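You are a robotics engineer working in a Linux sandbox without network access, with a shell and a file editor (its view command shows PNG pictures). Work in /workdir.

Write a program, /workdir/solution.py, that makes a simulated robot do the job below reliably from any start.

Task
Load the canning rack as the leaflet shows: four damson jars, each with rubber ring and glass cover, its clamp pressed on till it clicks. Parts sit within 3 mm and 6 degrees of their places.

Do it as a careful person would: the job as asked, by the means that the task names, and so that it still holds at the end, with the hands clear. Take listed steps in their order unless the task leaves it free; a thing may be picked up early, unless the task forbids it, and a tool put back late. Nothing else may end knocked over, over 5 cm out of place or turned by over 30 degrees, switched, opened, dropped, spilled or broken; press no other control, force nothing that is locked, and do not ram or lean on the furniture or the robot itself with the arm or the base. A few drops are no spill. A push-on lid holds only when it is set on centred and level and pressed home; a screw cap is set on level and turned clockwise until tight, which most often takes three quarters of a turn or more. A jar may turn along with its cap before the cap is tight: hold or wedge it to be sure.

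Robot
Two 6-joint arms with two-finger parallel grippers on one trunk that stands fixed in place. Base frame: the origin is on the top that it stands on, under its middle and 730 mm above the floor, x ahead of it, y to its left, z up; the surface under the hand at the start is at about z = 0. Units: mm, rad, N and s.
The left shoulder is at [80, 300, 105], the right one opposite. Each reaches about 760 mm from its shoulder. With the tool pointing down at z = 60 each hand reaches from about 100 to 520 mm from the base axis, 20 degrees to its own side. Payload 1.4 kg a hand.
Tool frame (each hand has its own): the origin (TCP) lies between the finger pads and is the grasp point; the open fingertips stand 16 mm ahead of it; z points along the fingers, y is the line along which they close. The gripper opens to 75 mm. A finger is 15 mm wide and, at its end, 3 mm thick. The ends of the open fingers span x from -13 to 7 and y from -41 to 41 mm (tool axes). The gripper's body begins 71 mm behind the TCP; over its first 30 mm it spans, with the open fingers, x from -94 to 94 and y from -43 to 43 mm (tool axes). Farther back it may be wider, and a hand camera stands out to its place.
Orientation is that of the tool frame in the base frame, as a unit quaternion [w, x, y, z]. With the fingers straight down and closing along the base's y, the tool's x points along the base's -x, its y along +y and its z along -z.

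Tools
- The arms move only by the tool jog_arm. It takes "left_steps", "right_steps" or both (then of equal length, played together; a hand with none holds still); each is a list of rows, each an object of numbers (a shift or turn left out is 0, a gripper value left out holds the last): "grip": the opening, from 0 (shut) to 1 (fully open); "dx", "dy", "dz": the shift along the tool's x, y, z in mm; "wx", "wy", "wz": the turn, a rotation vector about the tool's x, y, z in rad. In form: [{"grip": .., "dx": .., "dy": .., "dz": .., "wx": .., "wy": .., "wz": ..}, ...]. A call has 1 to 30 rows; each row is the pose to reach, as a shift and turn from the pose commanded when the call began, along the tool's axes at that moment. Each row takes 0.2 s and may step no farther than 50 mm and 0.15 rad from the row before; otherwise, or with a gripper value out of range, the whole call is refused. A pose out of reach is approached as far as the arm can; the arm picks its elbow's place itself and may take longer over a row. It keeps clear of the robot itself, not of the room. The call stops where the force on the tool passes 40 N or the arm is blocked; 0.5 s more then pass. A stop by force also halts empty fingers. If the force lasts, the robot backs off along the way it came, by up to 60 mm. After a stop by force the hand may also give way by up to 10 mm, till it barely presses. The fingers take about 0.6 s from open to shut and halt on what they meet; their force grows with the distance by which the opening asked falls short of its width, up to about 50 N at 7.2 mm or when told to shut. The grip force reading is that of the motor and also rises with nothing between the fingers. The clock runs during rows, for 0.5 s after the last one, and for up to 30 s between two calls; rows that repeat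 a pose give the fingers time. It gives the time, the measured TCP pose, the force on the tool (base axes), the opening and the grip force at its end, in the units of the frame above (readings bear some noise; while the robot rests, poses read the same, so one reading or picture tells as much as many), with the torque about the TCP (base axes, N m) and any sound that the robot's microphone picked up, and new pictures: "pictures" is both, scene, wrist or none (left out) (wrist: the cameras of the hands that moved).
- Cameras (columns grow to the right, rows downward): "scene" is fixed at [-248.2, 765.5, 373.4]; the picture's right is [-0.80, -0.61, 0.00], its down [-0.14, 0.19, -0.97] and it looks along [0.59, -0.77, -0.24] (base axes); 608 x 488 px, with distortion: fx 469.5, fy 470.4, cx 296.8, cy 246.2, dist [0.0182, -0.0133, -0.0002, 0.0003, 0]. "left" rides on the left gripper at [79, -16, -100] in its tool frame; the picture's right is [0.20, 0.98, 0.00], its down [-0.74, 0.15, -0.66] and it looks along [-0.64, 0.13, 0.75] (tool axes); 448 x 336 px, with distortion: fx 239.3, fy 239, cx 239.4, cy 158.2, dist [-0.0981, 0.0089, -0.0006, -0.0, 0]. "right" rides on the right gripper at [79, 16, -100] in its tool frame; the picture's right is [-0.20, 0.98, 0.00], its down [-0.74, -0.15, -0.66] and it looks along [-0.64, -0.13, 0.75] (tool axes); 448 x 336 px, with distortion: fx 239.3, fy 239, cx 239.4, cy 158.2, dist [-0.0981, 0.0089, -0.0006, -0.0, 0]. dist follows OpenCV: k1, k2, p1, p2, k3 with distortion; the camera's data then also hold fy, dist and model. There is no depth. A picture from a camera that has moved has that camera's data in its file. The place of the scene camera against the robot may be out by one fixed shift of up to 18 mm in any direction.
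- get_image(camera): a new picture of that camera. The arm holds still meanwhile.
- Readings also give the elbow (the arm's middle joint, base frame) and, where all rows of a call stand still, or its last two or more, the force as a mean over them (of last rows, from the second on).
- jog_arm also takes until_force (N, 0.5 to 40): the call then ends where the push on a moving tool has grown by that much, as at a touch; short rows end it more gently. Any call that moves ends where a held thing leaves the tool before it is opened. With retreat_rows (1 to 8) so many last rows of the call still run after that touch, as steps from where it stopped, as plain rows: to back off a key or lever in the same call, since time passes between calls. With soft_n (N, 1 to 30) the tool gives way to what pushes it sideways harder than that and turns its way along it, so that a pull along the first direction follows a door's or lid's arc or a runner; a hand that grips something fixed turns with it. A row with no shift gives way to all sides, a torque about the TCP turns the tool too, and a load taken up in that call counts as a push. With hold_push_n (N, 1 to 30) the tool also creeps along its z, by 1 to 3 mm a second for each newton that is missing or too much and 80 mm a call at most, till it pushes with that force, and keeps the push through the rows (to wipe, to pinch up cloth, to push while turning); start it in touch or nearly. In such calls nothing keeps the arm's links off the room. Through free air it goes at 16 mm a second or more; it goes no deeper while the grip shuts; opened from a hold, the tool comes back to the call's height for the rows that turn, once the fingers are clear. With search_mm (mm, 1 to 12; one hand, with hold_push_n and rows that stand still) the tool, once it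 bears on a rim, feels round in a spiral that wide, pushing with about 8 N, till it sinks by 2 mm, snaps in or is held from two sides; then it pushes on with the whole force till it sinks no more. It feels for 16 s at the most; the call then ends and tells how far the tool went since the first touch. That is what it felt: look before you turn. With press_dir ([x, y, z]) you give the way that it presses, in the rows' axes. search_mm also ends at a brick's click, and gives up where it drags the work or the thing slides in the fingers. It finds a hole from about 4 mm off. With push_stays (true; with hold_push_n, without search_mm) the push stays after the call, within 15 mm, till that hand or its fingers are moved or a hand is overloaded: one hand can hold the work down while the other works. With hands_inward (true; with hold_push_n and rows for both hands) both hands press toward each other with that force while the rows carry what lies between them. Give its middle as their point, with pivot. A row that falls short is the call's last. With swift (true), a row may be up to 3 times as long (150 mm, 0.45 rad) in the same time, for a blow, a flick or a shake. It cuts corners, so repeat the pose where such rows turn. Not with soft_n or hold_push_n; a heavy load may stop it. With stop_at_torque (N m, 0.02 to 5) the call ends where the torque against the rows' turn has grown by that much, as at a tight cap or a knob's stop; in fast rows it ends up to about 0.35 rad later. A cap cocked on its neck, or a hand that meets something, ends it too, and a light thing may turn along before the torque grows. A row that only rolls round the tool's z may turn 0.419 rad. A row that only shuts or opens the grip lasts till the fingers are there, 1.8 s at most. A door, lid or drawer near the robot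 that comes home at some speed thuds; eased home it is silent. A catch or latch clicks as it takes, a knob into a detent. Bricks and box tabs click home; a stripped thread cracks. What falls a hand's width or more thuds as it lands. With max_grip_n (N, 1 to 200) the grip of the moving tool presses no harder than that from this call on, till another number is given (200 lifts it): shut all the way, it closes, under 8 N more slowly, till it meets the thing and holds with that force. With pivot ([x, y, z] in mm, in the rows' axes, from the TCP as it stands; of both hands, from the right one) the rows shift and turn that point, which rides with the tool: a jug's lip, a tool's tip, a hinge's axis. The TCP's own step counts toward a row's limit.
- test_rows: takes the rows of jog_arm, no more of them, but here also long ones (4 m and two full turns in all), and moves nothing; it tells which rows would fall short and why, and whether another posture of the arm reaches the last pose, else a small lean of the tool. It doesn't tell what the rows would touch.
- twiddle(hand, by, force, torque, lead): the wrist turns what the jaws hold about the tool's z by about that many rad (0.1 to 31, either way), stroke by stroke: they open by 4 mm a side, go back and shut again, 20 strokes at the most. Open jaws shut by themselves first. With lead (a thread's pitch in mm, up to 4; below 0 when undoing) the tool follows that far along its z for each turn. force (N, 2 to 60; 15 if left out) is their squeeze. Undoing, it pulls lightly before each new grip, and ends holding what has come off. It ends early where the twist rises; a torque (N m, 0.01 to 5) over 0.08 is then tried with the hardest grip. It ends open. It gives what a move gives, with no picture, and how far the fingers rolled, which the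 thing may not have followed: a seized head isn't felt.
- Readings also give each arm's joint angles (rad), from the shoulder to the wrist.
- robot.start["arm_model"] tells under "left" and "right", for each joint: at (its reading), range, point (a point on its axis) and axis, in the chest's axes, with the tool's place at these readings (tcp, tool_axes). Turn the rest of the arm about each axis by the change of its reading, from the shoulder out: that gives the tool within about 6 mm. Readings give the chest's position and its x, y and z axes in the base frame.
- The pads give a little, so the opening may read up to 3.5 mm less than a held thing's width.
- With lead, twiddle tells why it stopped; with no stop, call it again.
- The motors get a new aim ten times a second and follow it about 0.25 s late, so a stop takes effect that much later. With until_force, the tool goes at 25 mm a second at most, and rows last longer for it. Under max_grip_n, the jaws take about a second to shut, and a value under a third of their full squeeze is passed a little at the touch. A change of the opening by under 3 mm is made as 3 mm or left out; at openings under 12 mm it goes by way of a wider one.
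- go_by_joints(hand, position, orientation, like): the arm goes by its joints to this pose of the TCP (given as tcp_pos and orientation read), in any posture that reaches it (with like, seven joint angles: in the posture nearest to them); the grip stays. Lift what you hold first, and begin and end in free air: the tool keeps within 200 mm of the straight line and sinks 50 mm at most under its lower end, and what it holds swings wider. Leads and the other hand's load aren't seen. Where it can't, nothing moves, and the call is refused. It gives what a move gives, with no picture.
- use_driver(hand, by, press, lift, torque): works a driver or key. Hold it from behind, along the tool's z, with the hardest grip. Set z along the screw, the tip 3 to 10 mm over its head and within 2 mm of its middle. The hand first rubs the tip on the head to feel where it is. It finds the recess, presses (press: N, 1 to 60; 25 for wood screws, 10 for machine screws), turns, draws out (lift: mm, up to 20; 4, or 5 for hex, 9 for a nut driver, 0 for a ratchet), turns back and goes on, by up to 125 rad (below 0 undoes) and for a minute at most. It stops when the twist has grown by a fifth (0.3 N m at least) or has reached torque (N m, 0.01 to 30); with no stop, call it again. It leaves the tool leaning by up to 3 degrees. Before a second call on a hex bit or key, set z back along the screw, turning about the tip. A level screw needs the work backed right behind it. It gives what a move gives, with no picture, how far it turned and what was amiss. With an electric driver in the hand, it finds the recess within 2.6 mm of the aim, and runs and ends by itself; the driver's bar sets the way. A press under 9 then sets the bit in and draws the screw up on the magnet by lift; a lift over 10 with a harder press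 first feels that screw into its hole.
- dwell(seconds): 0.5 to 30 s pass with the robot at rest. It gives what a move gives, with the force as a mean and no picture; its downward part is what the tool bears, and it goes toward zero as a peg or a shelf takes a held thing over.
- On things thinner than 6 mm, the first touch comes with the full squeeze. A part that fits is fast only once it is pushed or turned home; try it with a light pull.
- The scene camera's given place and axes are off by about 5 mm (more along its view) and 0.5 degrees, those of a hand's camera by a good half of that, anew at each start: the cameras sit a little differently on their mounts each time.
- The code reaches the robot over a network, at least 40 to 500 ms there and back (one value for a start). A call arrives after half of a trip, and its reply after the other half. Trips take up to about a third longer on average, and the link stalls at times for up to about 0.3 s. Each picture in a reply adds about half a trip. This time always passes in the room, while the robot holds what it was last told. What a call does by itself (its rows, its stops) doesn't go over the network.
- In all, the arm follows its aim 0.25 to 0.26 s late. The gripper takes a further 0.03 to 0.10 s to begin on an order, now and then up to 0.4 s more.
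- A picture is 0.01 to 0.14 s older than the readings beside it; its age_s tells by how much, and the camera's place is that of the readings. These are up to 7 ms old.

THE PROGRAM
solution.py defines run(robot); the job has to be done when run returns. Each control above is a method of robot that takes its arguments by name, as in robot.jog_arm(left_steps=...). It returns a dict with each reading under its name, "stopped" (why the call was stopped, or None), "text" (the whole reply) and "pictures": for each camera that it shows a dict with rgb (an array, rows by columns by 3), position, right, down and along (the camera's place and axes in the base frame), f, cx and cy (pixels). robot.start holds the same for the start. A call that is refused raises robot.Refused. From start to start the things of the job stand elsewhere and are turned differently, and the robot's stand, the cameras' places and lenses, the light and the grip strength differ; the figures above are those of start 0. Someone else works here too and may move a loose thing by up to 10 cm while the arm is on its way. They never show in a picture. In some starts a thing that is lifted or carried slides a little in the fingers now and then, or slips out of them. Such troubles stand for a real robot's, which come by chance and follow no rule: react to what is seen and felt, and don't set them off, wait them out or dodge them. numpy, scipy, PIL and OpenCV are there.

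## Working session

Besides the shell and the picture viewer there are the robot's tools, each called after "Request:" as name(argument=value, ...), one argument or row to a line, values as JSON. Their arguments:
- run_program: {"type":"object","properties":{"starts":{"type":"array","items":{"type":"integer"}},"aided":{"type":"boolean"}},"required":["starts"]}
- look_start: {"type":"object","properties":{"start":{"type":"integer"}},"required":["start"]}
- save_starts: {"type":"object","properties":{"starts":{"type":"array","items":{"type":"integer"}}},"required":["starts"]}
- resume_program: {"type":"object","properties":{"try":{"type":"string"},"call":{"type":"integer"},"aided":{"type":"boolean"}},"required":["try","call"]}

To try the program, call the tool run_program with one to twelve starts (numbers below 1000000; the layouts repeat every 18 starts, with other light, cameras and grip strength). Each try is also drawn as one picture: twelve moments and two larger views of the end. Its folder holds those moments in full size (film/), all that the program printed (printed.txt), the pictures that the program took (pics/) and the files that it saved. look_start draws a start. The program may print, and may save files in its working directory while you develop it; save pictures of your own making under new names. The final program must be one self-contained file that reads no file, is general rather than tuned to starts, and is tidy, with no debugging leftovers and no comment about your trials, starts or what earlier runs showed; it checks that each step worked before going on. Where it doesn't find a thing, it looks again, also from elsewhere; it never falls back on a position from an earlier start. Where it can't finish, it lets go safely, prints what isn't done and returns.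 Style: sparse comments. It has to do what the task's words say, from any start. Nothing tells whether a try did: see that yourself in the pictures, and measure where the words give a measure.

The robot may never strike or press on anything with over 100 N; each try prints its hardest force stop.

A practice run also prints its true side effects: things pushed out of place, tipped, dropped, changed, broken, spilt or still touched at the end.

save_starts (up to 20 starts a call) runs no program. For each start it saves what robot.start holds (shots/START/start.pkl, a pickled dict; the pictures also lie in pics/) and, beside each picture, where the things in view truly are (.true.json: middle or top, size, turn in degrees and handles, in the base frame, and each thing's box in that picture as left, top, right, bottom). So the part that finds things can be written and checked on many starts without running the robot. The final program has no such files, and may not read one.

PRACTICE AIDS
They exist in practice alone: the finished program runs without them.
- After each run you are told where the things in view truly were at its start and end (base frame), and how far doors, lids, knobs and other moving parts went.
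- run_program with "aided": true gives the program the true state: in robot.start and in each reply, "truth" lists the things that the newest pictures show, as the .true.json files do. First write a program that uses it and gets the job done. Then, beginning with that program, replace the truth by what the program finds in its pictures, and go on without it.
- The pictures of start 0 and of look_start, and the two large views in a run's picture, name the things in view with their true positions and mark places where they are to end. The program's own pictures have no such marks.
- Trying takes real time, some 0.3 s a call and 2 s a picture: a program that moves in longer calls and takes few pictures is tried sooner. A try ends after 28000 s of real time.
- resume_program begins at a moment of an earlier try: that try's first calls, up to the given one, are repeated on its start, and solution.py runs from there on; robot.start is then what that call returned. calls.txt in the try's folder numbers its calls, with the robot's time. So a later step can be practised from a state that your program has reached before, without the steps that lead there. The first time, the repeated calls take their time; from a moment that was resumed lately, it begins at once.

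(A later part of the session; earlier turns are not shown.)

```bash
cd /workdir && cat src/g_bench.py src/h_find.py src/h_plan.py
```

```text
# ---------------------------------------------------------------- the bench

BOARD_HALF = (177., 470.)


class Bench:
    """The robot with what it knows of the things before it."""

    def __init__(self, robot):
        self.arms = [Arm(robot, 'left'), Arm(robot, 'right')]
        self.rng = np.random.default_rng(1)
        self.rack = None
        self.things, self.fixtures = [], []
        self.unknown_height = 100.
        self.sightings = []

    def other(self, arm):
        return self.arms[arm is self.arms[0]]

    @property
    def furniture(self):
        """The robot's mast and feet, and the leaflet."""
        solids = [Solid(frame([15, 0, 0]), 0, 70, 55), Solid(frame(MAST[0], aligning(UP, MAST[1] - MAST[0])), 0, 900, 32)]
        solids += [Solid(arm.nominal_base, -105, -101, 0, (40, 102)) for arm in self.arms]
        if self.rack is None:
            return solids + [Solid(frame([800, 0, 0]), 0, 300, 0, (290, 900))]
        foot = self.rack @ frame([BOARD_HALF[0] - 4, 345, -PLATE_Z], about(1, .61))
        return solids + [Solid(foot @ frame([90, 0, 0]), -20, 335, 0, (90, 228))]

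    def solids(self, skip=()):
        solids = [Solid(frame(), -500, self.unknown_height, 3000)] + self.furniture
        if self.rack is not None:
            solids.append(Solid(self.rack, -100, BOARD_Z - PLATE_Z, 0, BOARD_HALF))
            solids.append(Solid(self.rack, -8, CUP_HEIGHT, PLATE_RADIUS))
            solids += [Solid(self.rack @ frame([0, y, 0]), 0, 56 - PLATE_Z, 0, (32, 6)) for y in (-110, 110)]
        return solids + self.fixtures + [thing.solid() for thing in self.things if thing not in skip]

    def space(self, arm, skip=(), gap=None, held=None):
        other = self.other(arm)
        return Space(arm, self.solids(skip), arm_balls(other, other.parked, OPENING), gap, held)

    def travel(self, arm, goal, space=None, speed=35.):
        """Through free air to the given joint angles."""
        other = self.other(arm)
        space = space or self.space(arm)
        space = Space(arm, space.solids, arm_balls(other, other.angles, other.gap), space.gap, space.held)
        for _ in range(3):
            path = space.route(arm.angles, goal, self.rng)
            if path is None:
                raise Trouble('no clear way')
            arm.aim = None
            if arm.follow(path[1:] if len(path) > 1 else path, speed):
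                return
        raise Trouble('the arm was stopped on its way')

    def park(self, arm):
        if np.abs(arm.angles - arm.parked).max() > .1:
            self.travel(arm, arm.parked)

    def vantages(self, arm, target, distance, slant=40., spread=(50, 25), count=3000, margin=25):
        """Joint poses from which the camera has the target in the clear part of its picture."""
        rng = self.rng
        heading, lean = rng.uniform(0, 2 * np.pi, count), np.radians(slant) * np.sqrt(rng.uniform(0, 1, count))
        ray = np.c_[np.sin(lean) * np.cos(heading), np.sin(lean) * np.sin(heading), -np.cos(lean)]
        aim = unit(np.c_[rng.uniform(-1, 1, (count, 2)) * spread / 239 + [-.04, -.33], np.ones(count)])
        R = turn(ray * rng.uniform(0, 2 * np.pi, (count, 1))) @ aligning(aim, ray)
        a = arm.solve(frame(target - ray * rng.uniform(*distance, (count, 1)), R) @ inv(arm.mount))
        a = a[(arm.room(a) > .08) & (np.abs(a[:, 4]) < .8)][:300]
        return a[self.space(arm).clearance(a) > margin] if len(a) else a

    def look_from(self, arm, choices):
        """A view from the first of the joint poses that the arm can get to."""
        for a in choices[:5]:
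            try:
                self.travel(arm, a)
                return arm.look()
            except Trouble:
                continue
        return None

    def views_of(self, points, distance, times, slant=35.):
        """Views that show each of some points a few times, from different sides."""
        poses, owners, eyes, shown = [], [], [], []
        for arm in self.arms:
            targets = points[self.rng.integers(len(points), size=6000)]
            a = self.vantages(arm, targets, distance, slant, count=len(targets))
            cameras = forward(arm.base, a) @ arm.mount
            view = arm.view or arm.look()
            poses += list(a)
            owners += [arm] * len(a)
            eyes += list(pos(cameras))
            shown += list(view.open_at(view.project(apply(inv(cameras), points), np.eye(4))))
        if not poses:
            return []
        rays = np.array(eyes)[:, None] - points
        worth = np.array(shown) * np.clip((1.45 * distance[1] - norm(rays)) / (.45 * distance[1]), 0, 1)
        rays, need, picked = unit(rays), np.full(len(points), float(times)), []
        while len(picked) < 40:
            gain = np.minimum(worth, need) @ need
            k = gain.argmax()
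            if gain[k] < max(.4, len(points) / 60):
                break
            picked.append(k)
            need = np.maximum(need - worth[k], 0)
            worth = worth * np.minimum(norm(rays - rays[k]) / .6 + (worth[k] < .3), 1)
        views = []
        for arm in sorted(self.arms, key=lambda arm: -norm(arm.angles - arm.parked)):
            own = [poses[k] for k in picked if owners[k] is arm]
            if own:
                self.park(self.other(arm))
                views += self.tour(arm, own)
        return views

    def tour(self, arm, poses):
        views = []
        while poses:
            a = poses.pop(int(np.argmin(norm(poses - arm.angles))))
            views += filter(None, [self.look_from(arm, [a])])
        return views

    def ground(self, step, margin):
        """A grid over the board and the table round it."""
        reach = np.array(BOARD_HALF) + margin
        points = apply(self.rack, [[x, y, 0] for x, y in product(*(np.arange(-r, r + 1, step) for r in reach))])
        near = np.min([norm(points - pos(arm.base)) for arm in self.arms], 0) < 680
        return points[near & (points[:, 0] > 50) & np.all([s.distance(points + [0, 0, 40]) > 0 for s in self.furniture], 0)]

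    def note_rack(self, view):
        T = sight_rack(view, self.rack)
        if T is not None:
            self.sightings.append((view, inv(view.camera) @ T))
        return T

    def find_rack(self, arm):
        for x, y in product((360, 260, 460), (0, 180, -180, 360, -360)):
            choices = self.vantages(arm, np.array([x, y, PLATE_Z]), (230, 300))
            view = self.look_from(arm, choices[np.argsort(norm(choices - arm.angles))])
            T = view and sight_rack(view)
            if T is not None:
                return max((T @ frame(R=about(2, k * np.pi / 2)) for k in range(4)), key=lambda F: F[0, 0])
        return None

    def tune(self):
        """Find the rack, and by it each arm's errors."""
        for arm in self.arms[::-1]:
            self.park(arm)
        views = []
        for arm in self.arms:
            if self.rack is None:
                T = self.find_rack(arm)
                if T is None:
                    self.park(arm)
                    continue
                self.rack = frame([T[0, 3], T[1, 3], PLATE_Z], about(2, np.arctan2(T[1, 0], T[0, 0])))
            choices = self.vantages(arm, pos(self.rack), (190, 290), 45)
            picked = [choices[np.argmin(norm(choices - arm.angles))]]
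            while len(picked) < 7:
                apart = norm((choices[:, None] - picked) * [1, 2, 2, 1.5, 1, .5]).min(1)
                picked.append(choices[np.argsort(-apart)[len(choices) // 20]])
            own = self.tour(arm, picked)
            arm.mount, share = find_mount(own)
            for view in own:
                view.update()
                self.note_rack(view)
            self.rack, error = calibrate(self.arms, self.sightings, self.rack)
            say('tune', arm.side, share, len(self.sightings), error, pos(self.rack), np.degrees(arm.offsets))
            self.park(arm)
            views += own
        for view in views:
            view.update()
        return views


# ------------------------------------------------------------ finding things

MAP_STEP = 2.5


def seek(thing, views, T, spread, pivot, count=1200):
    """The frame near T at which a part's outline best fits the views, and the share of it that does.

    spread is as for fit_outline."""
    rng = np.random.default_rng(0)
    spread = np.diag(spread) if np.ndim(spread) == 1 else spread
    outlines = [thing.outline(view, T) for view in views]
    best = np.zeros((1, spread.shape[1]))
    for size, blur in ((1.2, 2), (.45, 1.3), (.2, 1)):
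        x = np.r_[best, best[rng.integers(len(best), size=count)] + rng.normal(0, size, (count, best.shape[1]))]
        frames = moved(T, x @ spread.T, pivot)
        scores = np.mean([edge_score(view, outline, frames, blur) for view, outline in zip(views, outlines)], 0)
        order, best = np.argsort(.006 * np.sum(x * x, 1) - scores), []
        for k in order[:200]:
            if len(best) < 8 and all(norm(x[k] - b) > size for b in best):
                best.append(x[k])
        best = np.array(best)
    fits = [fit_outline(views, thing.outline, T, spread, (2.5, 2, 1.5), pivot, spread @ x, .08) for x in best[:3]]
    return max(zip(fits, best), key=lambda f: f[0][1] - .005 * f[1] @ f[1])[0]


def blurred(image, mm):
    return cv2.GaussianBlur(image, (0, 0), mm / MAP_STEP)


def hoop(radius, width):
    g = np.arange(-18, 19) * MAP_STEP
    weights = np.exp(-((np.hypot(g, g[:, None]) - radius) / width) ** 2)
    return weights / weights.sum()


def likeness(kind, colour, seen):
    """A map that peaks where a part of some kind may lie, from one picture laid flat on the bench."""
    r, g, b = np.moveaxis(colour, -1, 0)
    if kind is Jar:
        return blurred(np.clip(np.minimum(r - g, b - g + .1), 0, .4) * seen, 13)
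    if kind is Ring:
        return cv2.filter2D(np.clip(np.minimum(r - g - .25, g - b), 0, .3) * seen, -1, hoop(25.7, 5.5) - hoop(25.7, 11))
    if kind is Cover:
        return cv2.filter2D(np.clip(g - r, -.05, .2) * seen, -1, hoop(25, 5.5) - hoop(25, 11))
    x, y = np.gradient(r + g + b)
    weight = cv2.erode(seen, np.ones((3, 3))) / (x * x + y * y + .1)
    xx, xy, yy = (blurred(v * weight, 13) for v in (x * x, x * y, y * y))
    return cv2.filter2D((xx + yy) / 2 - np.hypot((xx - yy) / 2, xy), -1, hoop(24, 14))


def clear_views(views, point, count):
    """The nearest views that have most of a point's surroundings in sight."""
    def merit(view):
        return np.mean(view.open_at(view.project(point + circle(28, 0, 12)))) ** 3 / norm(pos(view.camera) - point)

    return sorted((view for view in views if merit(view) > 1 / 1000), key=merit)[-count:]


class Finder(Bench):
    def floor(self, points):
        own = (points - pos(self.rack)) @ rot(self.rack)
        level = BOARD_Z * np.all(np.abs(own[..., :2]) + 4 < BOARD_HALF, -1)
        level = np.where(norm(own[..., :2]) < PLATE_RADIUS, PLATE_Z, level)
        for thing in self.things:
            if thing.cup is not None:
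                top = thing.T[2, 3] + (Ring.seat if isinstance(thing, Jar) else thing.high)
                level = np.maximum(level, top * (norm((points - thing.middle)[..., :2]) < thing.radius))
        return level

    def unobstructed(self, view, sought=None):
        """A view without the known parts, other than a sought one and those that it may lie on."""
        for thing in self.things:
            if sought is None or (thing is not sought and norm((thing.middle - sought.middle)[:2]) > 55):
                view = view.without(apply(thing.T, thing.corners))
        return view

    def balance(self, views):
        """Takes the board's colour as each camera's grey."""
        points = self.ground(20, -20) + [0, 0, BOARD_Z - PLATE_Z]
        for arm in self.arms:
            pixels = [(view, view.project(points)) for view in views if view.arm is arm]
            arm.tint = np.median(np.concatenate([sample(view.log, uv)[view.open_at(uv)] for view, uv in pixels]), 0)

    def spots(self, kind, views, count, level=None):
        """The likeliest places for a kind of part, leaving out those of parts already known."""
        axes = (np.arange(-half - 150, half + 150, MAP_STEP) for half in BOARD_HALF)
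        own = np.stack(np.meshgrid(*axes, [0], indexing='ij'), -1)[:, :, 0]
        points = apply(self.rack, own)
        points[..., 2] = kind.usual_level if level is None else level
        fixed = self.furniture + self.fixtures * (kind is Clamp)
        taken = [(solid, z, 12) for solid in fixed for z in (2, 22)]
        taken += [(thing.solid(), thing.middle[2], 8) for thing in self.things]
        free = np.all([solid.distance(points * [1, 1, 0] + [0, 0, z]) > margin for solid, z, margin in taken], 0)
        beyond = np.max(np.abs(own[..., :2]) - BOARD_HALF, -1)
        plain = free & ((kind is not Clamp) | (np.abs(beyond) > 4))
        total, weight = np.zeros(free.shape), 1.
        for view in views:
            uv = view.project(points)
            seen = (view.open_at(uv) & (norm(points - pos(view.camera)) < 450)).astype(np.float32)
            if seen.any():
                total += likeness(kind, sample(view.log, uv) - view.arm.tint.astype(np.float32), seen * plain)
                weight += blurred(seen, 13)
        merit = free * (beyond < 125) * total / weight * np.where(norm(own) < PLATE_RADIUS + 25, .25, 1)
        places = []
        while len(places) < count and merit.max() > kind.faint:
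            places.append(points[np.unravel_index(merit.argmax(), merit.shape)])
            merit = merit * (norm(points - places[-1]) > 38)
        return places

    def edges_near(self, place, reach):
        """Directions along the board's edges near a place, with the board to their left."""
        own = apply(inv(self.rack), [place])[0]
        return [np.cross(UP, self.rack[:3, k] * np.sign(own[k])) for k in (0, 1) if abs(abs(own[k]) - BOARD_HALF[k]) < reach]

    def postures(self, kind, place):
        """Turns and lifts with which a part may lie at a place, also leaning on the board's edge."""
        leans = [turn(edge * np.radians(lean)) for edge in self.edges_near(place, 42) for lean in kind.leans]
        return kind.postures + [(lean @ R, 0) for lean in leans for R, lift in kind.postures if not lift]

    def doubt(self, thing, mm):
        """By how much a resting part may be off the frame that it is thought to have."""
        spin = 0 if thing.tilt < 4 and not isinstance(thing, Clamp) else 20 if isinstance(thing, Ring) else 4
        if thing.level and not self.edges_near(thing.middle, 25):
            return [mm, mm, .6, .2, .2, spin]
        return [mm, mm, 1.5, 4, 4, spin]

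    def recognise(self, kind, place, views, reach):
        """The part of some kind that best fits the views near a place, its score, and that of its best rival."""
        thing, views = kind(frame(place)), clear_views(views, place, 6)
        if not views:
            return thing, 0., 0.
        steps = np.arange(-reach, reach + 1, 3.)
        places = np.array([place + [x, y, 0] for x, y in product(steps, steps) if np.hypot(x, y) <= reach + 1])
        found = []
        for R, lift in self.postures(kind, place):
            frames = frame(places - R @ thing.centre, R)
            skin = apply(frames, thing.skin)
            frames[:, 2, 3] += (self.floor(skin) - skin[..., 2]).max(1) + lift
            middle, scores = frames[len(frames) // 2], 0
            for view in views:
                blur = round(1000 / norm(place - pos(view.camera))) / 2
                outline = thing.outline(view, middle)[::2]
                uv, normals = place_outline(view, outline, middle)
                ends = view.project(apply(frames, [thing.centre]))
                scores = scores + support(view, outline, uv + ends - ends[len(ends) // 2], normals, blur)
            found.append((scores.max(), frames[scores.argmax()]))
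        fits = []
        for _, T in sorted(found, key=lambda f: -f[0]):
            if len(fits) < 5 and all(thing.apart(T, F) > 6 for F, _, _ in fits):
                fits.append((T, *self.refine(thing, views, T)))
        _, thing.T, score = max(fits, key=lambda f: f[2])
        return thing, score, max([s for _, T, s in fits if thing.apart(T, thing.T) > 7], default=0.)

    def refine(self, thing, views, T):
        thing.T = T
        T, _ = seek(thing, views, T, self.doubt(thing, 2), thing.middle, 300)
        return T, np.mean([edge_score(view, thing.outline(view, T), T[None], strict=thing.strict) for view in views])

    def close_views(self, thing):
        return self.views_of(thing.middle + circle(35, 0, 6), (175, 215), 3, 50)

    def inspect(self, thing):
        """Finds from close by how a part lies; tells whether it is there."""
        views, place = [], thing.middle
        for _ in range(2):
            views += [self.unobstructed(view, thing) for view in self.close_views(thing)]
            seen, score, rival = self.recognise(type(thing), place, views, 21)
            say('inspect', thing.name, len(views), score, rival, seen.middle, seen.tilt, TRUTH(seen, self.arms[0], 0, 1))
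            if score > thing.likely + .08 and (score > rival + .08 or not isinstance(thing, Clamp)):
                break
        if score > thing.likely:
            thing.T = seen.T
        return score > thing.likely


# ----------------------------------------------------------------- planning

RELAY_COST = 2.5


def way_out(tools):
    """The direction nearest to straight up in which open fingers slide off a part."""
    closing = tools[..., :3, 1]
    return unit(UP - closing[..., 2:] * closing)


def held_balls(thing):
    """Balls that fill a held part, in the tool's frame."""
    points = apply(inv(thing.hold), np.r_[thing.corners, [thing.centre]])
    return np.c_[points, np.r_[np.zeros(len(points) - 1), min(thing.radius, (thing.high - thing.low) / 2)]]


class Planner(Finder):
    def effort(self, arm, tools, gap, skip, leeway=0):
        """How awkward each tool frame is for an arm; infinite where it can't be had."""
        a, over = arm.solve(tools), arm.solve(shifted(tools, 30 * way_out(tools)))
        room = np.minimum(arm.room(a), arm.room(over) + .02)
        can = (room > .03 - .02 * leeway) & (tools[..., 2, 2] < -.45)
        cost = np.full(room.shape, np.inf)
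        if can.any():
            space = self.space(arm, skip, gap)
            clear, a = np.minimum(space.clearance(a[can]), space.clearance(over[can]) - 3), a[can]
            cost[can] = np.where(clear > -.5 - leeway, (angle_between(tools[can][:, :3, 2], -UP) / 50) ** 2 + .5 * a[:, 4] ** 2
                                 + .08 * a[:, 5] ** 2 + 2 * np.exp(-room[can] / .07) + np.exp(-clear / 2)
                                 + 2 * np.exp(-body_distance(arm, a) / 20), np.inf)
        for tool in arm.shunned:
            cost += 3 * ((norm(pos(tools) - pos(tool)) < 25) & (np.sum(rot(tools) * rot(tool), (-1, -2)) > 2.9))
        return cost

    def ways(self, arm, thing, frames):
        """For a part at each of some frames and for each hold: the least effort, and the tool frame for it."""
        holds = thing.holds
        tools = frames[:, None, None] @ thing.turns[:, None] @ holds.frames
        cost = np.empty(tools.shape[:3])
        for gap, k in product(set(holds.gaps), range(len(frames))):
            own = holds.gaps == gap
            cost[k][:, own] = self.effort(arm, tools[k][:, own], gap, [thing])
        best = cost.argmin(1)
        return cost.min(1) + holds.costs / 2, tools[np.arange(len(frames))[:, None], best, np.arange(best.shape[1])]

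    def ends(self, thing, goal):
        """By arm and hold: the effort of taking a part, that of setting it at its goal, and the tool frame to take it."""
        costs, tools = map(np.array, zip(*(self.ways(arm, thing, np.array([thing.T, goal])) for arm in self.arms)))
        if isinstance(thing, Clamp):
            costs[:, 1, angle_between(thing.holds.frames[:, :3, 2], -UP) > 37] = np.inf
        return costs[:, 0], costs[:, 1], tools[:, 0]

    def free_places(self, thing, count=8):
        """Well spread places on the board with room for a hand around them."""
        grid = apply(self.rack, list(product(np.arange(-135, 136, 15), np.arange(-420, 421, 15), [BOARD_Z - PLATE_Z])))
        solids = self.solids([thing])
        room = np.min([s.distance(grid + [0, 0, 12]) for s in solids if s.distance(grid + [0, 0, 60]).max() > 200], 0)
        merit = np.minimum(room, 85) - norm(grid[:, :2] - [280, 0]) / 25
        places = []
        while len(places) < count and np.any(room > 46):
            places.append(grid[np.argmax(np.where(room > 46, merit, -np.inf))])
            room = np.where(norm(grid - places[-1]) < 75, 0, room)
        return np.array(places).reshape(-1, 3)

    def plan(self, thing, goal):
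        """The first move that brings a part to its goal: arm, hold, tool frame, and where it is put down."""
        first, last, tools = self.ends(thing, goal)
        total, stops = (first + last)[:, None], [goal]
        if total.min() > RELAY_COST + 1:
            relays = np.array([thing.resting(place, R) for place in self.free_places(thing) for R in thing.rests])
            if len(relays):
                at = np.array([self.ways(arm, thing, relays)[0] for arm in self.arms])
                onward = RELAY_COST + (at + last[:, None]).min((0, 2))
                between = (at[:, :, None] + at[:, None]).min((0, 3))
                onward = np.minimum(onward, RELAY_COST + (between + onward).min(1))
                total = np.concatenate([total, first[:, None] + at + onward[:, None]], 1)
                stops += list(relays)
        side, stop, hold = np.unravel_index(total.argmin(), total.shape)
        if np.isinf(total.min()):
            raise Trouble(f'no way to take the {thing.name} there')
        return self.arms[side], hold, tools[side, hold], None if stop == 0 else stops[stop]
```

```bash
cd /workdir && cat src/i_hands.py src/j_job.py src/z_run.py
```

```text
# ------------------------------------------------------- taking and placing

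SLIDE = (6, 0, 7, 0, 12, 0)


def in_hand(thing, view):
    """The hold as the camera shows it, and how well that fits."""
    start, pivot, axes = view.tool @ inv(thing.hold), apply(view.tool, [[0, 0, 10]])[0], np.kron(np.eye(2), rot(view.tool))
    firm, slid = (seek(thing, [view], start, axes * slack, pivot) for slack in (thing.slack, np.maximum(thing.slack, SLIDE)))
    T, share = slid if slid[1] > firm[1] + .14 else firm
    if slid[1] > firm[1] + .14: say('SLID', firm[1], slid[1])
    return inv(T) @ view.tool, share


class Hands(Planner):
    def hover(self, arm, tool, space, rise):
        """Brings the hand to a pose over a tool frame, no higher than it can reach."""
        for part in (1, .85, .7):
            over = shifted(tool, part * rise * way_out(tool))
            a = arm.solve(over)
            if arm.room(a) > -.02 and space.clearance(a) > 0:
                self.park(self.other(arm))
                try:
                    self.travel(arm, a, space)
                finally:
                    arm.aim = tool
                arm.settle(over, across=2.5, height=3, tilt=2, tries=2)
                return over
        arm.shunned.append(tool)
        raise Trouble('no room for the hand')

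    def depth_in(self, thing, tool):
        """How far the open fingers have to rise to clear a part."""
        up = way_out(tool)
        tips = apply(tool, [[x, 0, FINGERTIP] for x in (-6.5, 6.5)])
        return (apply(thing.T, thing.corners) @ up).max() - (tips @ up).min()

    def approach(self, arm, thing, tool, gap):
        """Brings open fingers to a tool frame at a part, going by a look from just above."""
        hold = inv(thing.T) @ tool
        if abs(arm.gap - gap) > 3:
            arm.grip(gap)
        depth = min(self.depth_in(thing, tool), thing.high - thing.low + 8)
        self.hover(arm, tool, self.space(arm), depth + 20)
        view = arm.look()
        T, share = seek(thing, [view], thing.T, self.doubt(thing, 3), thing.middle)
        say('locate', thing.name, share, 'moved', pos(T) - pos(thing.T), 'to', pos(T))
        note('fit', n=view.n, kind=thing.name, T=T)
        if share < thing.sure:
            raise Missing(f'the {thing.name} is not there')
        change, thing.T = inv(thing.T) @ T, T
        tool = T @ hold
        if norm(pos(change)) > 5 or norm(turn_vec(rot(change))) > .15 or np.isinf(self.effort(arm, tool[None], gap, [thing], 2)):
            raise Moved(f'the {thing.name} lies otherwise')
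        self.descend(arm, tool, depth)
        return tool, depth

    def descend(self, arm, tool, depth):
        for left in (depth + 3, depth / 2, 0):
            goal = shifted(tool, left * way_out(tool))
            free = arm.straight(goal, 10)
            if free:
                arm.settle(goal, (0, 0, 10), across=.9, height=1.2 if left == 0 else 2.5, tilt=1.5, tries=6)
            if not free or (norm(arm.force) > TOUCH and norm(pos(goal) - pos(arm.pose)) > 2.5):
                say('blocked', left, pos(goal) - pos(arm.pose), arm.force, arm.torque)
                raise Trouble('the hand met something')
        arm.ease()

    def take(self, arm, thing, k, tool):
        """Takes a part up by one of its holds."""
        tool, depth = self.approach(arm, thing, tool, thing.holds.gaps[k])
        off = inv(tool) @ arm.pose
        thing.width = thing.holds.widths[k]
        arm.grip(0, thing.squeeze)
        say('shut', arm.gap, 'off', pos(off), np.degrees(turn_vec(rot(off))), TRUTH(thing, arm))
        if abs(arm.gap - thing.width) > 2.5 + thing.width / 20:
            self.let_go(arm, thing.holds.gaps[k], depth + 15)
            raise Missing(f'the fingers missed the {thing.name}')
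        thing.hold = inv(thing.T) @ tool @ frame(pos(off) * [1, 0, 1], about(1, turn_vec(rot(off))[1]))
        arm.held = thing
        arm.straight(shifted(arm.pose, 25 * way_out(tool)), 10)

    def let_go(self, arm, gap, rise):
        arm.ease()
        if arm.held:
            arm.held.hold = arm.held = None
        if abs(arm.gap - gap) > 1:
            arm.grip(gap)
        if rise:
            self.rise(arm, rise)

    def rise(self, arm, height):
        for part in (1, .6, .3):
            goal = shifted(arm.pose, part * height * way_out(arm.pose))
            if np.all(arm.room(arm.line(arm.pose, goal)[1:]) > -.05):
                return arm.straight(goal, 10)

    def setting(self, arm, thing, goal, near=None):
        """The tool frame that sets a held part at its goal, if need be with the part a little askew."""
        for askew in (0, 2, 4, 7, 10):
            leans = moved(goal, np.c_[np.zeros((8, 3)), circle(askew, 0, 8)], pos(goal))[:8 if askew else 1]
            tools = (leans[:, None] @ (thing.turns if near is None else thing.fine_turns) @ thing.hold).reshape(-1, 4, 4)
            change = 0 if near is None else norm(turn_vec(rot(tools) @ rot(near).T))
            if near is not None:
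                tools, change = tools[np.argsort(change)[:150]], np.sort(change)[:150]
            cost = self.effort(arm, tools, arm.gap + 8, [thing], 3) + 8 * change
            if cost.min() < np.inf:
                return tools[cost.argmin()]
        raise Trouble(f'the {thing.name} lies awkwardly in the hand')

    def as_seen(self, view, goal):
        """A frame on the rack, corrected by where a view has the rack."""
        T = track_rack(view, self.rack)
        return goal if T is None else shifted(goal, pos(T @ inv(self.rack) @ goal) - pos(goal))

    def put(self, arm, thing, goal, on_rack=False):
        """Lowers a held part onto a frame; tells whether it got down."""
        sunk = thing.sunk if on_rack else 0.
        tool = self.setting(arm, thing, goal)
        for _ in range(3):
            self.hover(arm, tool, self.space(arm, [thing], held=held_balls(thing)), sunk + 22)
            view = arm.look()
            seen, share = in_hand(thing, view)
            off = inv(thing.hold) @ seen
            say('in hand', share, pos(off), np.degrees(turn_vec(rot(off))), 'gap', arm.gap, 'at', (view.tool @ inv(seen) @ np.r_[thing.centre, 1])[:3], TRUTH(thing, arm))
            note('fit', n=view.n, kind=thing.name, T=view.tool @ inv(seen))
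            if share > thing.sure:
                thing.hold = seen
            hidden = apply(view.tool @ inv(thing.hold), thing.corners)
            aimed = self.as_seen(view.without(hidden), goal) if on_rack else goal
            before, tool = tool, self.setting(arm, thing, aimed, tool)
            if norm(turn_vec(rot(tool) @ rot(before).T)) < .08 and norm(pos(tool) - pos(before)) < 8:
                break
        foot = apply(inv(thing.hold), [[0, 0, thing.low]])[0]
        entry = shifted(tool, [0, 0, sunk])
        start = arm.above(entry, 4.5)
        arm.straight(shifted(start, [0, 0, 2]), 8)
        ok = arm.settle(start, foot, across=.5, height=1.5, tilt=1.5, tries=12)
        say('entry', ok, apply(arm.pose, [foot])[0] - apply(start, [foot])[0], 'want', pos(aimed), TRUTH(thing, arm, 1))
        if norm(arm.force) < TOUCH:
            arm.sink((apply(arm.pose, [foot]) - apply(entry, [foot]))[0, 2] + 2.5, touching=True)
        if sunk and norm(arm.force) < TOUCH:
            arm.straight(shifted(tool, [0, 0, -2.5]), 6, touching=True)
        say('down', apply(arm.pose, [foot])[0] - apply(tool, [foot])[0], arm.force, TRUTH(thing, arm, 1))
        thing.T = tool @ inv(thing.hold)
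        return (apply(arm.pose, [foot]) - apply(tool, [foot]))[0, 2] < (thing.standoff if on_rack else 7.5)

    def release(self, arm):
        self.let_go(arm, min(arm.gap + (6 if arm.gap < 8 else 14), OPENING), self.depth_in(arm.held, arm.pose) + 20)

    def unseat(self, ring, goal):
        """Tips a ring over its stand's boss, which leaves no room for a finger inside it."""
        choices = []
        for arm, k, flip, lean in product(self.arms, range(4), (0, 180), (-15, 0, 15)):
            axes = rot(self.rack) @ about(2, k * np.pi / 2)
            R = axes @ tool_axes(0, lean, flip)
            tool = frame(ring.middle - 8.5 * R[:, 2], R)
            tipped, leaning = (frame(ring.middle + axes @ [0, -10.3, lift], axes @ about(0, np.radians(tilt)))
                               for lift, tilt in ((5, 15), (0, 28)))
            tipped = tipped @ inv(frame(ring.middle, axes)) @ tool
            leaning = leaning @ frame(-ring.centre)
            cost = self.effort(arm, np.array([tool, tipped]), OPENING, [ring]).sum()
            if cost < np.inf:
                first, last = self.ways(arm, ring, np.array([leaning, goal]))[0]
                cost += np.min(first + np.minimum(last, 2 * RELAY_COST))
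            choices.append((cost, arm, tool, tipped, leaning, axes[:, 1]))
        cost, arm, tool, tipped, leaning, raised = min(choices, key=lambda c: c[0])
        say('unseat', cost, arm.side, raised)
        if np.isinf(cost):
            raise Trouble('no way to take the ring')
        before = ring.middle
        self.approach(arm, ring, tool, OPENING)
        arm.grip(55, 6)
        tipped = shifted(tipped, pos(arm.pose) - pos(tool))
        arm.straight(shifted(tipped, 10.3 * raised), 6)
        arm.settle(shifted(tipped, 10.3 * raised), (0, 0, 8.5), across=2.5, height=1.2, tilt=2.5, tries=2)
        say('tipped', arm.gap, TRUTH(ring, arm, 1))
        arm.straight(tipped, 2, touching=True)
        say('shifted', arm.gap, pos(arm.pose) - pos(tipped), TRUTH(ring, arm, 1))
        self.let_go(arm, OPENING, 30)
        ring.T = shifted(leaning, ring.middle - before)
        if not self.inspect(ring):
            raise Missing('the ring is not there')

    def fetch(self, thing, goal):
        """Gets a part into a hand that can set it at its goal, putting it down on the way if no one hold will do."""
        for _ in range(12):
            try:
                if isinstance(thing, Ring) and thing.on_stand:
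                    self.unseat(thing, goal)
                    continue
                arm, k, tool, stop = self.plan(thing, goal)
                say('---', thing.name, thing.middle, arm.side, 'hold', k, 'lean', angle_between(tool[:3, 2], -UP), 'stop', None if stop is None else (pos(stop), angle_between(stop[:3, 2], UP)))
                self.take(arm, thing, k, tool)
            except Moved:
                continue
            if stop is None:
                return arm
            if not self.put(arm, thing, stop):
                self.fixtures.append(Solid(frame(pos(stop) * [1, 1, 0]), 0, 35, 25))
                raise Trouble(f'something is in the way of the {thing.name}')
            self.release(arm)
        raise Trouble(f'the {thing.name} did not get there')

    def set_aside(self, arm):
        """Puts down what a hand still holds, on a free place if it can."""
        thing = arm.held
        self.rise(arm, 30)
        rests = [thing.resting(place, R) for place in self.free_places(thing) for R in thing.rests]
        costs = [self.effort(arm, rest @ thing.turns @ thing.hold, arm.gap + 14, [thing]).min() for rest in rests]
        for k in [k for k in np.argsort(costs)[:3] if costs[k] < np.inf]:
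            try:
                if self.put(arm, thing, rests[k]):
                    return self.release(arm)
                arm.ease()
                self.rise(arm, 30)
            except Trouble:
                if not arm.held:
                    raise
        arm.sink(min(arm.pose[2, 3], 150), until_force=10.)
        thing.T = arm.pose @ inv(thing.hold)
        self.release(arm)


# ------------------------------------------------------------------ the job

STEPS = (Jar, Ring, Cover, Clamp)


class Loader(Hands):
    def loose(self, kind):
        return [thing for thing in self.things if isinstance(thing, kind) and thing.cup is None]

    def lacking(self, kind):
        return len(CUPS) - sum(isinstance(thing, kind) for thing in self.things)

    def collect(self, kind, views, confirm=True):
        """Adds the parts of a kind that the views show and that are not yet known."""
        views = [self.unobstructed(view) for view in views]
        places = self.spots(kind, views, self.lacking(kind) + kind.decoys)
        found = [self.recognise(kind, place, views, kind.reach) for place in places]
        for thing, score, _ in sorted(found, key=lambda f: -f[1]):
            if score > kind.likely - .08: say('found', thing.name, score, thing.middle, thing.tilt)
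            if self.lacking(kind) and all(norm(thing.middle - other.middle) > 34 for other in self.things):
                if score > kind.likely - .07 and self.inspect(thing) if confirm else score > kind.likely:
                    self.things.append(thing)
                    self.note_stand(thing)

    def note_stand(self, thing):
        foot = thing.middle * [1, 1, 0]
        if all(fixture.distance(foot + 20 * UP) > 15 for fixture in self.fixtures):
            if isinstance(thing, Ring) and thing.on_stand:
                self.fixtures.append(Solid(frame(foot), BOARD_Z, 29.5, 33))
            elif isinstance(thing, Cover) and thing.level and 20 < thing.T[2, 3] < 26:
                self.fixtures.append(Solid(frame(foot), BOARD_Z, 26, 19))

    def survey(self):
        views = self.tune() + self.views_of(self.ground(30, 110), (250, 320), 3)
        self.balance(views)
        for kind in STEPS:
            self.collect(kind, views, confirm=False)
        self.search(Jar)

    def search(self, kind, near=None):
        """Looks for lacking parts, first round a place, then all over the bench."""
        ground = self.ground(25, 130)
        areas = [ground[::2], ground] if near is None else [ground[norm((ground - near)[:, :2]) < 135], ground]
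        for points in areas:
            self.unknown_height = 85. * bool(self.lacking(Jar))
            if self.lacking(kind) and len(points):
                self.collect(kind, self.views_of(points, (225, 290), 3))
        self.unknown_height = 0.

    def seat(self, kind, cup):
        return self.rack @ frame(CUPS[cup] + kind.seat * UP, about(2, np.pi / 2))

    def sits_well(self, thing, goal):
        """Measures from several sides how a part sits on the rack."""
        thing.T = goal
        for _ in range(2):
            views = [view.shifted(pos(goal) - pos(self.as_seen(view, goal))) for view in self.close_views(thing)]
            T, share = seek(thing, views, goal, [4, 4, 2, 6, 6, 4 * isinstance(thing, Clamp)], pos(goal))
            if share > thing.plain:
                break
        for view in views: note('fit', n=view.n, kind=thing.name, T=T)
        thing.T, shift = T, pos(T) - pos(goal)
        say('check', thing.name, shift, thing.tilt, share, TRUTH(thing, self.arms[0], 0, 1))
        if share < thing.plain:
            thing.T = goal
            raise Missing(f'the {thing.name} is not in its place')
        return np.all(np.array([norm(shift[:2]), shift[2], thing.tilt]) < thing.allowed)

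    def square_up(self, thing, goal):
        """Shuts the fingers lightly across a jar's flange, which centres a ring or cover that lies askew on it."""
        offset = pos(thing.T) - pos(goal) - 20 * thing.T[:3, 2]
        middle = pos(goal) + (Ring.seat - thing.seat) * UP
        axes = np.array([tool_axes(*a) for a in product(range(0, 360, 15), (0, 12, 24, 34), (0,))])
        tools = frame(middle - (FINGERTIP - 7) * axes[..., 2], axes)
        aside = 1 - np.abs(axes[:, :2, 1] @ unit(offset[:2]))
        under = [other for other in self.things if norm((other.middle - middle)[:2]) < 15]
        costs = [self.effort(arm, tools, OPENING, under) + 8 * aside for arm in self.arms]
        side, k = np.unravel_index(np.argmin(costs), np.shape(costs))
        arm, tool = self.arms[side], tools[k]
        if np.isinf(np.min(costs)):
            raise Trouble(f'no way to centre the {thing.name}')
        arm.grip(OPENING)
        self.hover(arm, tool, self.space(arm), 40)
        self.descend(arm, self.as_seen(arm.look(), tool), 20)
        arm.grip(54, 8)
        self.let_go(arm, OPENING, 40)

    def snap(self, arm, clamp):
        """Presses the held clamp down until it is heard to snap."""
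        for force in (12., 20., 27., 34.):
            resting, arm.sounds = arm.read.copy(), ''
            arm.press(pos(clamp.T), force * np.array([.3, .55, .8, 1, 1, 1]))
            say('press', force, arm.force, arm.stop, arm.sounds, TRUTH(clamp, arm, 1))
            arm.send([resting] * 2)
            if re.search('snap|click', arm.sounds):
                return True
        return False

    def mount(self, thing, cup):
        """Brings a loose part to its place on the rack, and checks it there."""
        kind = type(thing)
        goal = self.seat(kind, cup)
        aim = shifted(goal, 9 * UP * (kind is Ring))
        arm = self.fetch(thing, aim)
        for _ in range(3):
            if self.put(arm, thing, aim, on_rack=True) and (kind is not Clamp or self.snap(arm, thing)):
                break
            arm.ease()
            self.rise(arm, thing.sunk + 12)
        else:
            raise Trouble(f'the {thing.name} did not go home')
        self.release(arm)
        for _ in range(4):
            well = self.sits_well(thing, goal)
            if well or kind is Clamp:
                if not well:
                    print(f'The clamp of cup {cup + 1} has snapped on, but seems to sit askew.')
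                thing.T, thing.cup = goal, cup
                return
            if kind is Jar or norm(pos(thing.T) - pos(goal)) > 9:
                break
            self.square_up(thing, goal)
        raise Trouble(f'the {thing.name} does not sit well')

    def choose(self, kind, cup):
        """The loose part that is the least trouble to bring to a cup."""
        def effort(thing):
            if norm((thing.middle - pos(self.seat(kind, cup)))[:2]) < 45:
                return -1
            first, last, _ = self.ends(thing, self.seat(kind, cup))
            return 5 * thing.failures + min((first + last).min(), first.min() + 6, 19)

        if not self.loose(kind):
            self.search(kind)
        if not self.loose(kind):
            raise Trouble(f'no {kind.name} was found')
        return min(self.loose(kind), key=effort)

    def load(self, kind, cup):
        """Tries a few times to get a part of a kind onto a cup; tells what kept it from that."""
        reason = None
        for _ in range(8):
            thing = None
            try:
                thing = self.choose(kind, cup)
                if self.relocate(thing):
                    self.mount(thing, cup)
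                    return None
                reason = f'the {kind.name} kept going missing'
            except Trouble as trouble:
                reason = trouble
                say('TROUBLE', repr(trouble))
                if thing is None:
                    break
                thing.failures += 1
                self.free_hands()
                self.relocate(thing)
        return reason

    def relocate(self, thing):
        """Makes sure of how a loose part lies, and searches for it if it is gone."""
        if self.inspect(thing):
            return True
        say('GONE', thing.name, thing.middle)
        self.things.remove(thing)
        self.search(type(thing), thing.middle)
        return False

    def free_hands(self):
        for arm in self.arms:
            if arm.aim is not None:
                arm.shunned.append(arm.aim)
            try:
                arm.ease()
                if arm.held:
                    self.set_aside(arm)
                elif arm.aim is not None:
                    self.rise(arm, 25)
            except Trouble as trouble:
                say('TROUBLE2', repr(trouble))
            self.let_go(arm, OPENING, 0)

    def work(self):
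        self.survey()
        keep(self)
        self.fill(STEPS)

    def fill(self, steps):
        cups = list(range(len(CUPS)))
        for kind in steps:
            for cup in list(cups):
                if any(isinstance(t, kind) and t.cup == cup for t in self.things): continue
                reason = self.load(kind, cup)
                if reason:
                    print(f'Not done: cup {cup + 1} lacks its {kind.name} and what goes on it ({reason}).')
                    cups.remove(cup)
                keep(self)

    def withdraw(self):
        self.free_hands()
        for arm in sorted(self.arms, key=lambda arm: -norm(arm.angles - arm.parked)):
            try:
                self.park(arm)
            except Trouble:
                self.rise(arm, 100)


def run(robot):
    loader = Loader(robot)
    try:
        loader.work()
    except (Trouble, robot.Refused) as trouble:
        print(f'Not done: the rack is not fully loaded ({trouble}).')
    loader.withdraw()
```

```bash
cd /workdir && cat dev/p28.py dev/p26.py dev/aid.py dev/rec.py dev/dv.py dev/build.sh dev/sum.sh dev/o.sh
```

```text
import sys,glob;sys.path.insert(0,'/workdir/dev')
from sv import *
def step(nb,a,c,L,ord,lam=.01):
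    P,X,T=joint_lines(nb,a);J=np.concatenate([np.cross(X,pos(T)[...,None,:]-P)/1000,X],-1)
    d=(J@np.linalg.solve(J.swapaxes(-1,-2)@J+lam**2*np.eye(6),np.broadcast_to(np.r_[c/1000,0,0,0],a.shape)[...,None]))[...,0]
    return d*np.minimum(1,L/(np.linalg.norm(d,ord,axis=-1,keepdims=True)+1e-9))
def model(name,nb,A,y,L):
    o=np.radians(y[:6]);c=y[6:9];nb=moved(nb,np.r_[0,0,0,y[10:12],0],pos(nb))
    if name=='base': return forward(shifted(nb,c),A+o)
    if name=='max': return forward(nb,A+o+step(nb,A,c,L,np.inf))
    if name=='norm': return forward(nb,A+o+step(nb,A,c,L*1.3,2))
    q=A+o
    for _ in range(8): q=.3*q+.7*(A+o+step(nb,q,c,L,np.inf))
    return forward(nb,q)
if __name__=='__main__':
  for f in sorted(glob.glob('/workdir/dev/cal_*.pkl')):
    D,rack,first,arms=pickle.load(open(f,'rb'));rack=frame(np.r_[RACK[int(f.split('start')[1][:-4])%18],18.])
    for side in (0,1):
        A=np.array([d[2] for d in D if d[1]==side]);S=np.array([d[3] for d in D if d[1]==side]);nb=frame([60,300*(1-2*side),105.])
        out=[]
        for name in ('base','max','norm','true'):
            sig=np.array([1,1,1,9,9,9,30,30,30,.03,.6,.6])
            def res(x):
                y=x*sig;off=inv(rack)@model(name,nb,A,y,.13+y[9])@S
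                return np.r_[np.c_[pos(off)/.7,np.degrees(turn_vec(rot(off)))/.17].ravel(),x]
            fit=least_squares(res,np.r_[np.zeros(6),(pos(arms[side]['base'])-pos(nb))/30,0,0,0],loss='soft_l1',f_scale=2);r=fit.fun[:-12].reshape(-1,6);e=norm(r[:,:3])*.7;y=fit.x*sig
            out.append(f"{name} {np.mean(e):.2f}/{e.max():.0f}"+(f" L{.13+y[9]:.3f}" if name!='base' else ''))
            if name=='max': keep_=y
        if norm(keep_[6:9])>13: print(f[-11:-4],side,*out,keep_[:6].round(1),keep_[6:9].round(),keep_[10:].round(1))
import sys;sys.path.insert(0,'/workdir/dev')
from sv import *
import glob,os
for path in sys.argv[1:]:
    run=os.path.basename(path);R,N=load(run);st=pickle.loads([k['data'] for n,t,k in N if t=='state'][0]);rack=st['rack']
    ns=[n for n,t,k in N if t=='view'];D=[]
    for v in views(run,set(ns[:260])):
        s=st['arms'][v.arm.side=='right'];v.arm.offsets,v.arm.mount,v.arm.base=s['offsets'],s['mount'],s['base'];v.update()
        if v.open_at(v.project(pos(rack)+circle(60,0,8))).sum()<3: continue
        T=sight_rack(v,rack)
        if T is not None: D.append((v.n,v.arm.side=='right',v.uncorrected,v.arm.mount@inv(v.camera)@T,v.gap))
    first=[Arm(FakeRobot(R[0][2]),s).first for s in('left','right')]
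    pickle.dump((D,rack,first,st['arms']),open(f'/workdir/dev/cal_{run}.pkl','wb'));print(run,len(D),end='; ',flush=True)


class Tr:
    def __init__(s,t):
        s.t=t;s.name=t['name'];s.c=np.array(t['centre'],float)
    def solid(s):
        if 'jar' in s.name and 'cover' not in s.name: return Solid(frame(s.c),-40,36,30 if s.t['tilt']<5 else 45)
        return Solid(frame(s.c),-30,15 if 'clamp' in s.name else 5,36 if 'clamp' in s.name else 29)
def alltruth():
    out={}
    for name,kw,d in REC:
        for t in d.get('truth') or []:
            if t['name'] in('damson jar','rubber sealing ring','glass jar cover','spring clamp'): out[t['name'],tuple(np.round(np.array(t['centre'])/8))]=t
    return [Tr(t) for t in out.values()]
def near(robot,name,p):
    L=[t for t in robot.truth if t['name']==name];t=min(L,key=lambda t:norm(np.array(t['centre'])-p));return t
def tt(t): return f"{t['centre']} tilt {t['tilt']} yaw {t['yaw']} z {t['foot_top_z']} size {t['size']}"
def keep(B):
    say('STATE',repr([[np.round(a.offsets,5).tolist(),np.round(a.mount,5).tolist(),np.round(a.command,5).tolist(),np.round(a.base,6).tolist()] for a in B.arms]+[np.round(B.rack,5).tolist()]))

def heading(A,p): return np.degrees(np.arctan2(p[1]-300*A.sign,p[0]-60))
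def restore(B,S):
    for a,s in zip(B.arms,S):
        a.offsets,a.mount,a.command,a.base=map(np.array,s);a.doubt=.3
    B.rack=np.array(S[2]);B.surveyed=True
def snap(robot,A,name,tag=''):
    v=A.look();t=near(robot,name,pos(A.pose));say(tag,'tcp',pos(A.pose),'gap',A.gap,'F',A.force,tt(t),A.sounds);A.sounds='';return t
def goto(B,A,G,skip=(),held=None):
    a=A.solve(G)
    if A.room(a)<0: raise Trouble(f'no ik {np.degrees(a)}')
    B.travel(A,a,Space(A,B.solids(skip),B.other(A),held=held));A.settle(G)
def rackerr(B,A):
    T=sight_rack(A.look(),B.rack);return B.rack if T is None else T
def closeups(B,A,p,n=4,dist=(125,150),slant=65):
    ch=B.vantages(A,p,dist,slant,(30,20),6000,10)
    cams=pos(forward(A.base,ch)@A.mount);pk=[int(np.argmax(cams[:,2]))]
    while len(pk)<n: pk.append(int(np.argmax(norm(cams[:,None]-cams[pk]).min(1))))
    for k in pk: B.look_from(A,[ch[k]])
NAMES={'jar':'damson jar','ring':'rubber sealing ring','cover':'glass jar cover','clamp':'spring clamp'}
def TRUTH(thing,arm,look=0,own=0):
    if not arm.robot.truth: return ''
    if look: arm.look()
    L=[t for t in arm.robot.truth if t['name']==NAMES[thing.name]]
    if not L: return 'TRUE none'
    t=min(L,key=lambda t:norm(np.array(t['centre'])-(thing.middle if own else pos(arm.pose))));return f"TRUE {t['centre']} t{t['tilt']} y{t['yaw']}"
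def at(B,K,c,R=np.eye(3)):
    t=K(None);t.T=frame(np.array(c,float)-R@t.centre,R);B.things.append(t);return t
def furnish(B,rx,ry):
    for x,y in product((-85,15),(-190,-285)): at(B,Ring,[rx+x,ry+y,27.25]);B.fixtures.append(Solid(frame([rx+x,ry+y,0]),12,31,21.3))
    for x,y in (-85,395),(15,395),(115,295),(115,195): at(B,Cover,[rx+x,ry+y,28.5]);B.fixtures.append(Solid(frame([rx+x,ry+y,0]),12,26,19))
def of(B,K): return [t for t in B.things if type(t) is K]
def lying(yaw,s=1): return about(2,np.radians(yaw))@about(0,-s*np.pi/2)

def keep(B):
    d=dict(arms=[{k:getattr(a,k) for k in ('offsets','mount','command','base','tint','play','doubt','barred')} for a in B.arms],rack=B.rack,
           things=[(type(t).__name__,{k:(('ref',B.things.index(v)) if isinstance(v,Thing) else v) for k,v in t.__dict__.items()}) for t in B.things],fix=[f.__dict__ for f in B.fixtures],extra=getattr(B,'extra',None))
    note('state',data=pickle.dumps(d));say('KEPT')
def restore2(B,S):
    import base64;d=pickle.loads(base64.b64decode(S));B.rack=d['rack'];B.unknown_height=0.;B.extra=d['extra']
    for a,s in zip(B.arms,d['arms']): a.__dict__.update(s)
    B.things=[globals()[k](None) for k,_ in d['things']]
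    for t,(_,s) in zip(B.things,d['things']): t.__dict__.update({k:(B.things[v[1]] if isinstance(v,tuple) and v and v[0]=='ref' else v) for k,v in s.items()})
    B.fixtures=[]
    for s in d['fix']: f=Solid(frame(),0,1);f.__dict__.update(s);B.fixtures.append(f)
def cupaim(B,cup):
    def f(view,goal):
        T=track_rack(view,B.rack);say('rack',None if T is None else pos(T)-pos(B.rack))
        return goal if T is None else shifted(goal,apply(T,[cup])[0]-apply(B.rack,[cup])[0])
    return f


# ---- dev recorder
import pickle, sys, time, traceback
np.set_printoptions(precision=2, suppress=True, linewidth=200)
REC = []
class Rec:
    def __init__(s, robot):
        s.r = robot; s.start = robot.start; s.Refused = robot.Refused; s.truth = robot.start.get('truth'); s.n = 0
        REC.append(('start', {}, s.slim(robot.start)))
    def slim(s, d):
        d = dict(d)
        d['pictures'] = {c: dict(p, rgb=cv2.imencode('.png', np.asarray(p['rgb']))[1]) for c, p in (d.get('pictures') or {}).items()}
        return d
    def __getattr__(s, name):
        def call(**kw):
            d = getattr(s.r, name)(**kw); s.n += 1
            REC.append((name, kw, s.slim(d)))
            if d.get('truth'): s.truth = d['truth']
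            return d
        return call
NOTES = []
def note(tag, **kw):
    NOTES.append((len(REC) - 1, tag, kw))
OUT = []
def say(*a):
    OUT.append(f'[{len(REC)-1}] ' + ' '.join(str(np.round(x, 2)) if isinstance(x, (float, np.floating)) else str(x) for x in a))
_init = View.__init__
def _vinit(self, picture, arm):
    _init(self, picture, arm); self.n = len(REC) - 1
    note('view', side=arm.side, unc=self.uncorrected, offsets=arm.offsets.copy(), mount=arm.mount.copy(), base=arm.base.copy(), gap=arm.gap)
View.__init__ = _vinit
_run = run
def run(robot):
    t0 = time.process_time()
    try: _run(Rec(robot))
    except Exception:
        OUT.append(traceback.format_exc()); print(traceback.format_exc()[-900:])
    OUT.append(f'cpu {time.process_time()-t0:.0f}')
    pickle.dump((REC, NOTES), open('log.pkl', 'wb')); open('out.txt', 'w').write('\n'.join(OUT) + '\n')
import sys,pickle,types
sys.path.insert(0,'/workdir/dev')
from lib import *
np.set_printoptions(precision=2, suppress=True, linewidth=200)
def dec(p): return dict(p,rgb=cv2.imdecode(p['rgb'],1)) if np.ndim(p['rgb'])<3 else p
class FakeRobot:
    def __init__(s,start): s.start=start
def load(run):
    REC,NOTES=pickle.load(open(f'/workdir/runs/{run}/log.pkl','rb'));return REC,NOTES
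def views(run,want=None):
    REC,NOTES=load(run);out=[]
    for n,tag,kw in NOTES:
        if tag!='view' or (want is not None and n not in want): continue
        A=Arm(FakeRobot(REC[0][2]),kw['side']);A.offsets=kw['offsets'];A.mount=kw['mount'];A.gap=kw['gap'];A.base=kw.get('base',A.base)
        d=REC[n][2];v=View(dec(d['pictures'][kw['side']]),A);v.uncorrected=kw['unc'];v.update();v.n=n;v.truth=d.get('truth');v.reply=d;out.append(v)
    return out
def shot(s,side):
    st=pickle.load(open(f'/workdir/shots/{s}/start.pkl','rb'));A=Arm(FakeRobot(st),side);return View(st['pictures'][side],A)
def poly(im,uv,col=(0,255,0),sc=1,closed=True,o=(0,0)):
    cv2.polylines(im,[np.round(((np.clip(uv,-3000,3000)-o+.5)*sc-.5)*8).astype(np.int32)],closed,col,1,cv2.LINE_AA,3)
def dotsat(im,uv,col=(0,255,0),sc=1,o=(0,0),r=1):
    for p in np.reshape(uv,(-1,2)): cv2.circle(im,tuple(np.round(((np.clip(p,-3000,3000)-o+.5)*sc-.5)*8).astype(int).tolist()),int(r*8),col,-1,cv2.LINE_AA,3)
def big(rgb,sc,gamma=1): return cv2.resize((255*(rgb/255.)**gamma).astype(np.uint8),None,fx=sc,fy=sc,interpolation=cv2.INTER_CUBIC)
def label(im,t,at=(3,14)): cv2.putText(im,str(t),at,0,0.5,(255,255,0),1);return im
def save(f,ims,cols=4):
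    ims=list(ims);h=max(i.shape[0] for i in ims);w=max(i.shape[1] for i in ims)
    ims=[cv2.copyMakeBorder(i,0,h-i.shape[0],0,w-i.shape[1],0) for i in ims];cols=min(cols,len(ims))
    while len(ims)%cols: ims.append(np.zeros_like(ims[0]))
    cv2.imwrite('/workdir/v/'+f,np.vstack([np.hstack(ims[k:k+cols]) for k in range(0,len(ims),cols)])[...,::-1])
def grid(im,sc,o=(0,0),step=20):
    for x in range(-(-int(o[0])//step)*step,int(o[0]+im.shape[1]/sc),step):
        X=int((x-o[0]+.5)*sc);cv2.line(im,(X,0),(X,8),(255,255,0));cv2.putText(im,str(x),(X+2,18),0,.35,(255,255,0))
        for y in range(-(-int(o[1])//step)*step,int(o[1]+im.shape[0]/sc),step):
            Y=int((y-o[1]+.5)*sc);cv2.circle(im,(X,Y),1,(255,255,0),-1);cv2.putText(im,str(y),(2,Y),0,.35,(255,255,0))
    return im
def crop(v,p,r=45,sc=5,g=.8,over=()):
    c=v.project(np.array(p,float));o=np.round(c-r).astype(int)
    im=cv2.copyMakeBorder(v.rgb,400,400,400,400,0)[o[1]+400:o[1]+400+2*r,o[0]+400:o[0]+400+2*r]
    im=big(im,sc,g)
    for th,T,col in over:
        ol=th.outline(v,T);uv=v.project(apply(T,ol[:,:3]));dotsat(im,uv[v.open_at(uv)],col,sc,o,1)
    return label(im,v.n)
def tile(v,p,mm=50,px=300,g=.8,over=()):
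    r=int(mm*239/norm(np.array(p)-pos(v.camera)))+2
    return cv2.resize(crop(v,p,r,px/(2*r),g,over),(px,px))
#!/bin/sh
# build.sh [extra files]: dev build (extra files may override run)
cd /workdir
cat src/*.py dev/aid.py "$@" dev/rec.py > solution.py
(cat src/*.py; echo 'say=note=keep=TRUTH=lambda *a,**k:None') > dev/lib.py
python3 -m py_compile solution.py
#!/bin/sh
# sum.sh runprefix : troubles of each start
cd /workdir; for d in runs/$1_start*; do echo "== ${d#runs/} $(tail -1 $d/out.txt)"; grep -E 'TROUBLE|GONE|SLID|blocked|Error' $d/out.txt | sed "s/TROUBLE //; s/Trouble(//; s/Missing(//; s/[')]//g; s/  */ /g; s/the //g" | cut -c1-${2:-70} | head -${3:-14} | tr '\n' ';'; echo; done
#!/bin/sh
grep -v STATE /workdir/runs/$1/out.txt | sed 's/ size.*//; s/; the commanded.*one//; s/stopped in row//; s/  */ /g; s/\.0\([],]\)/\1/g' | cut -c1-${2:-200}
```

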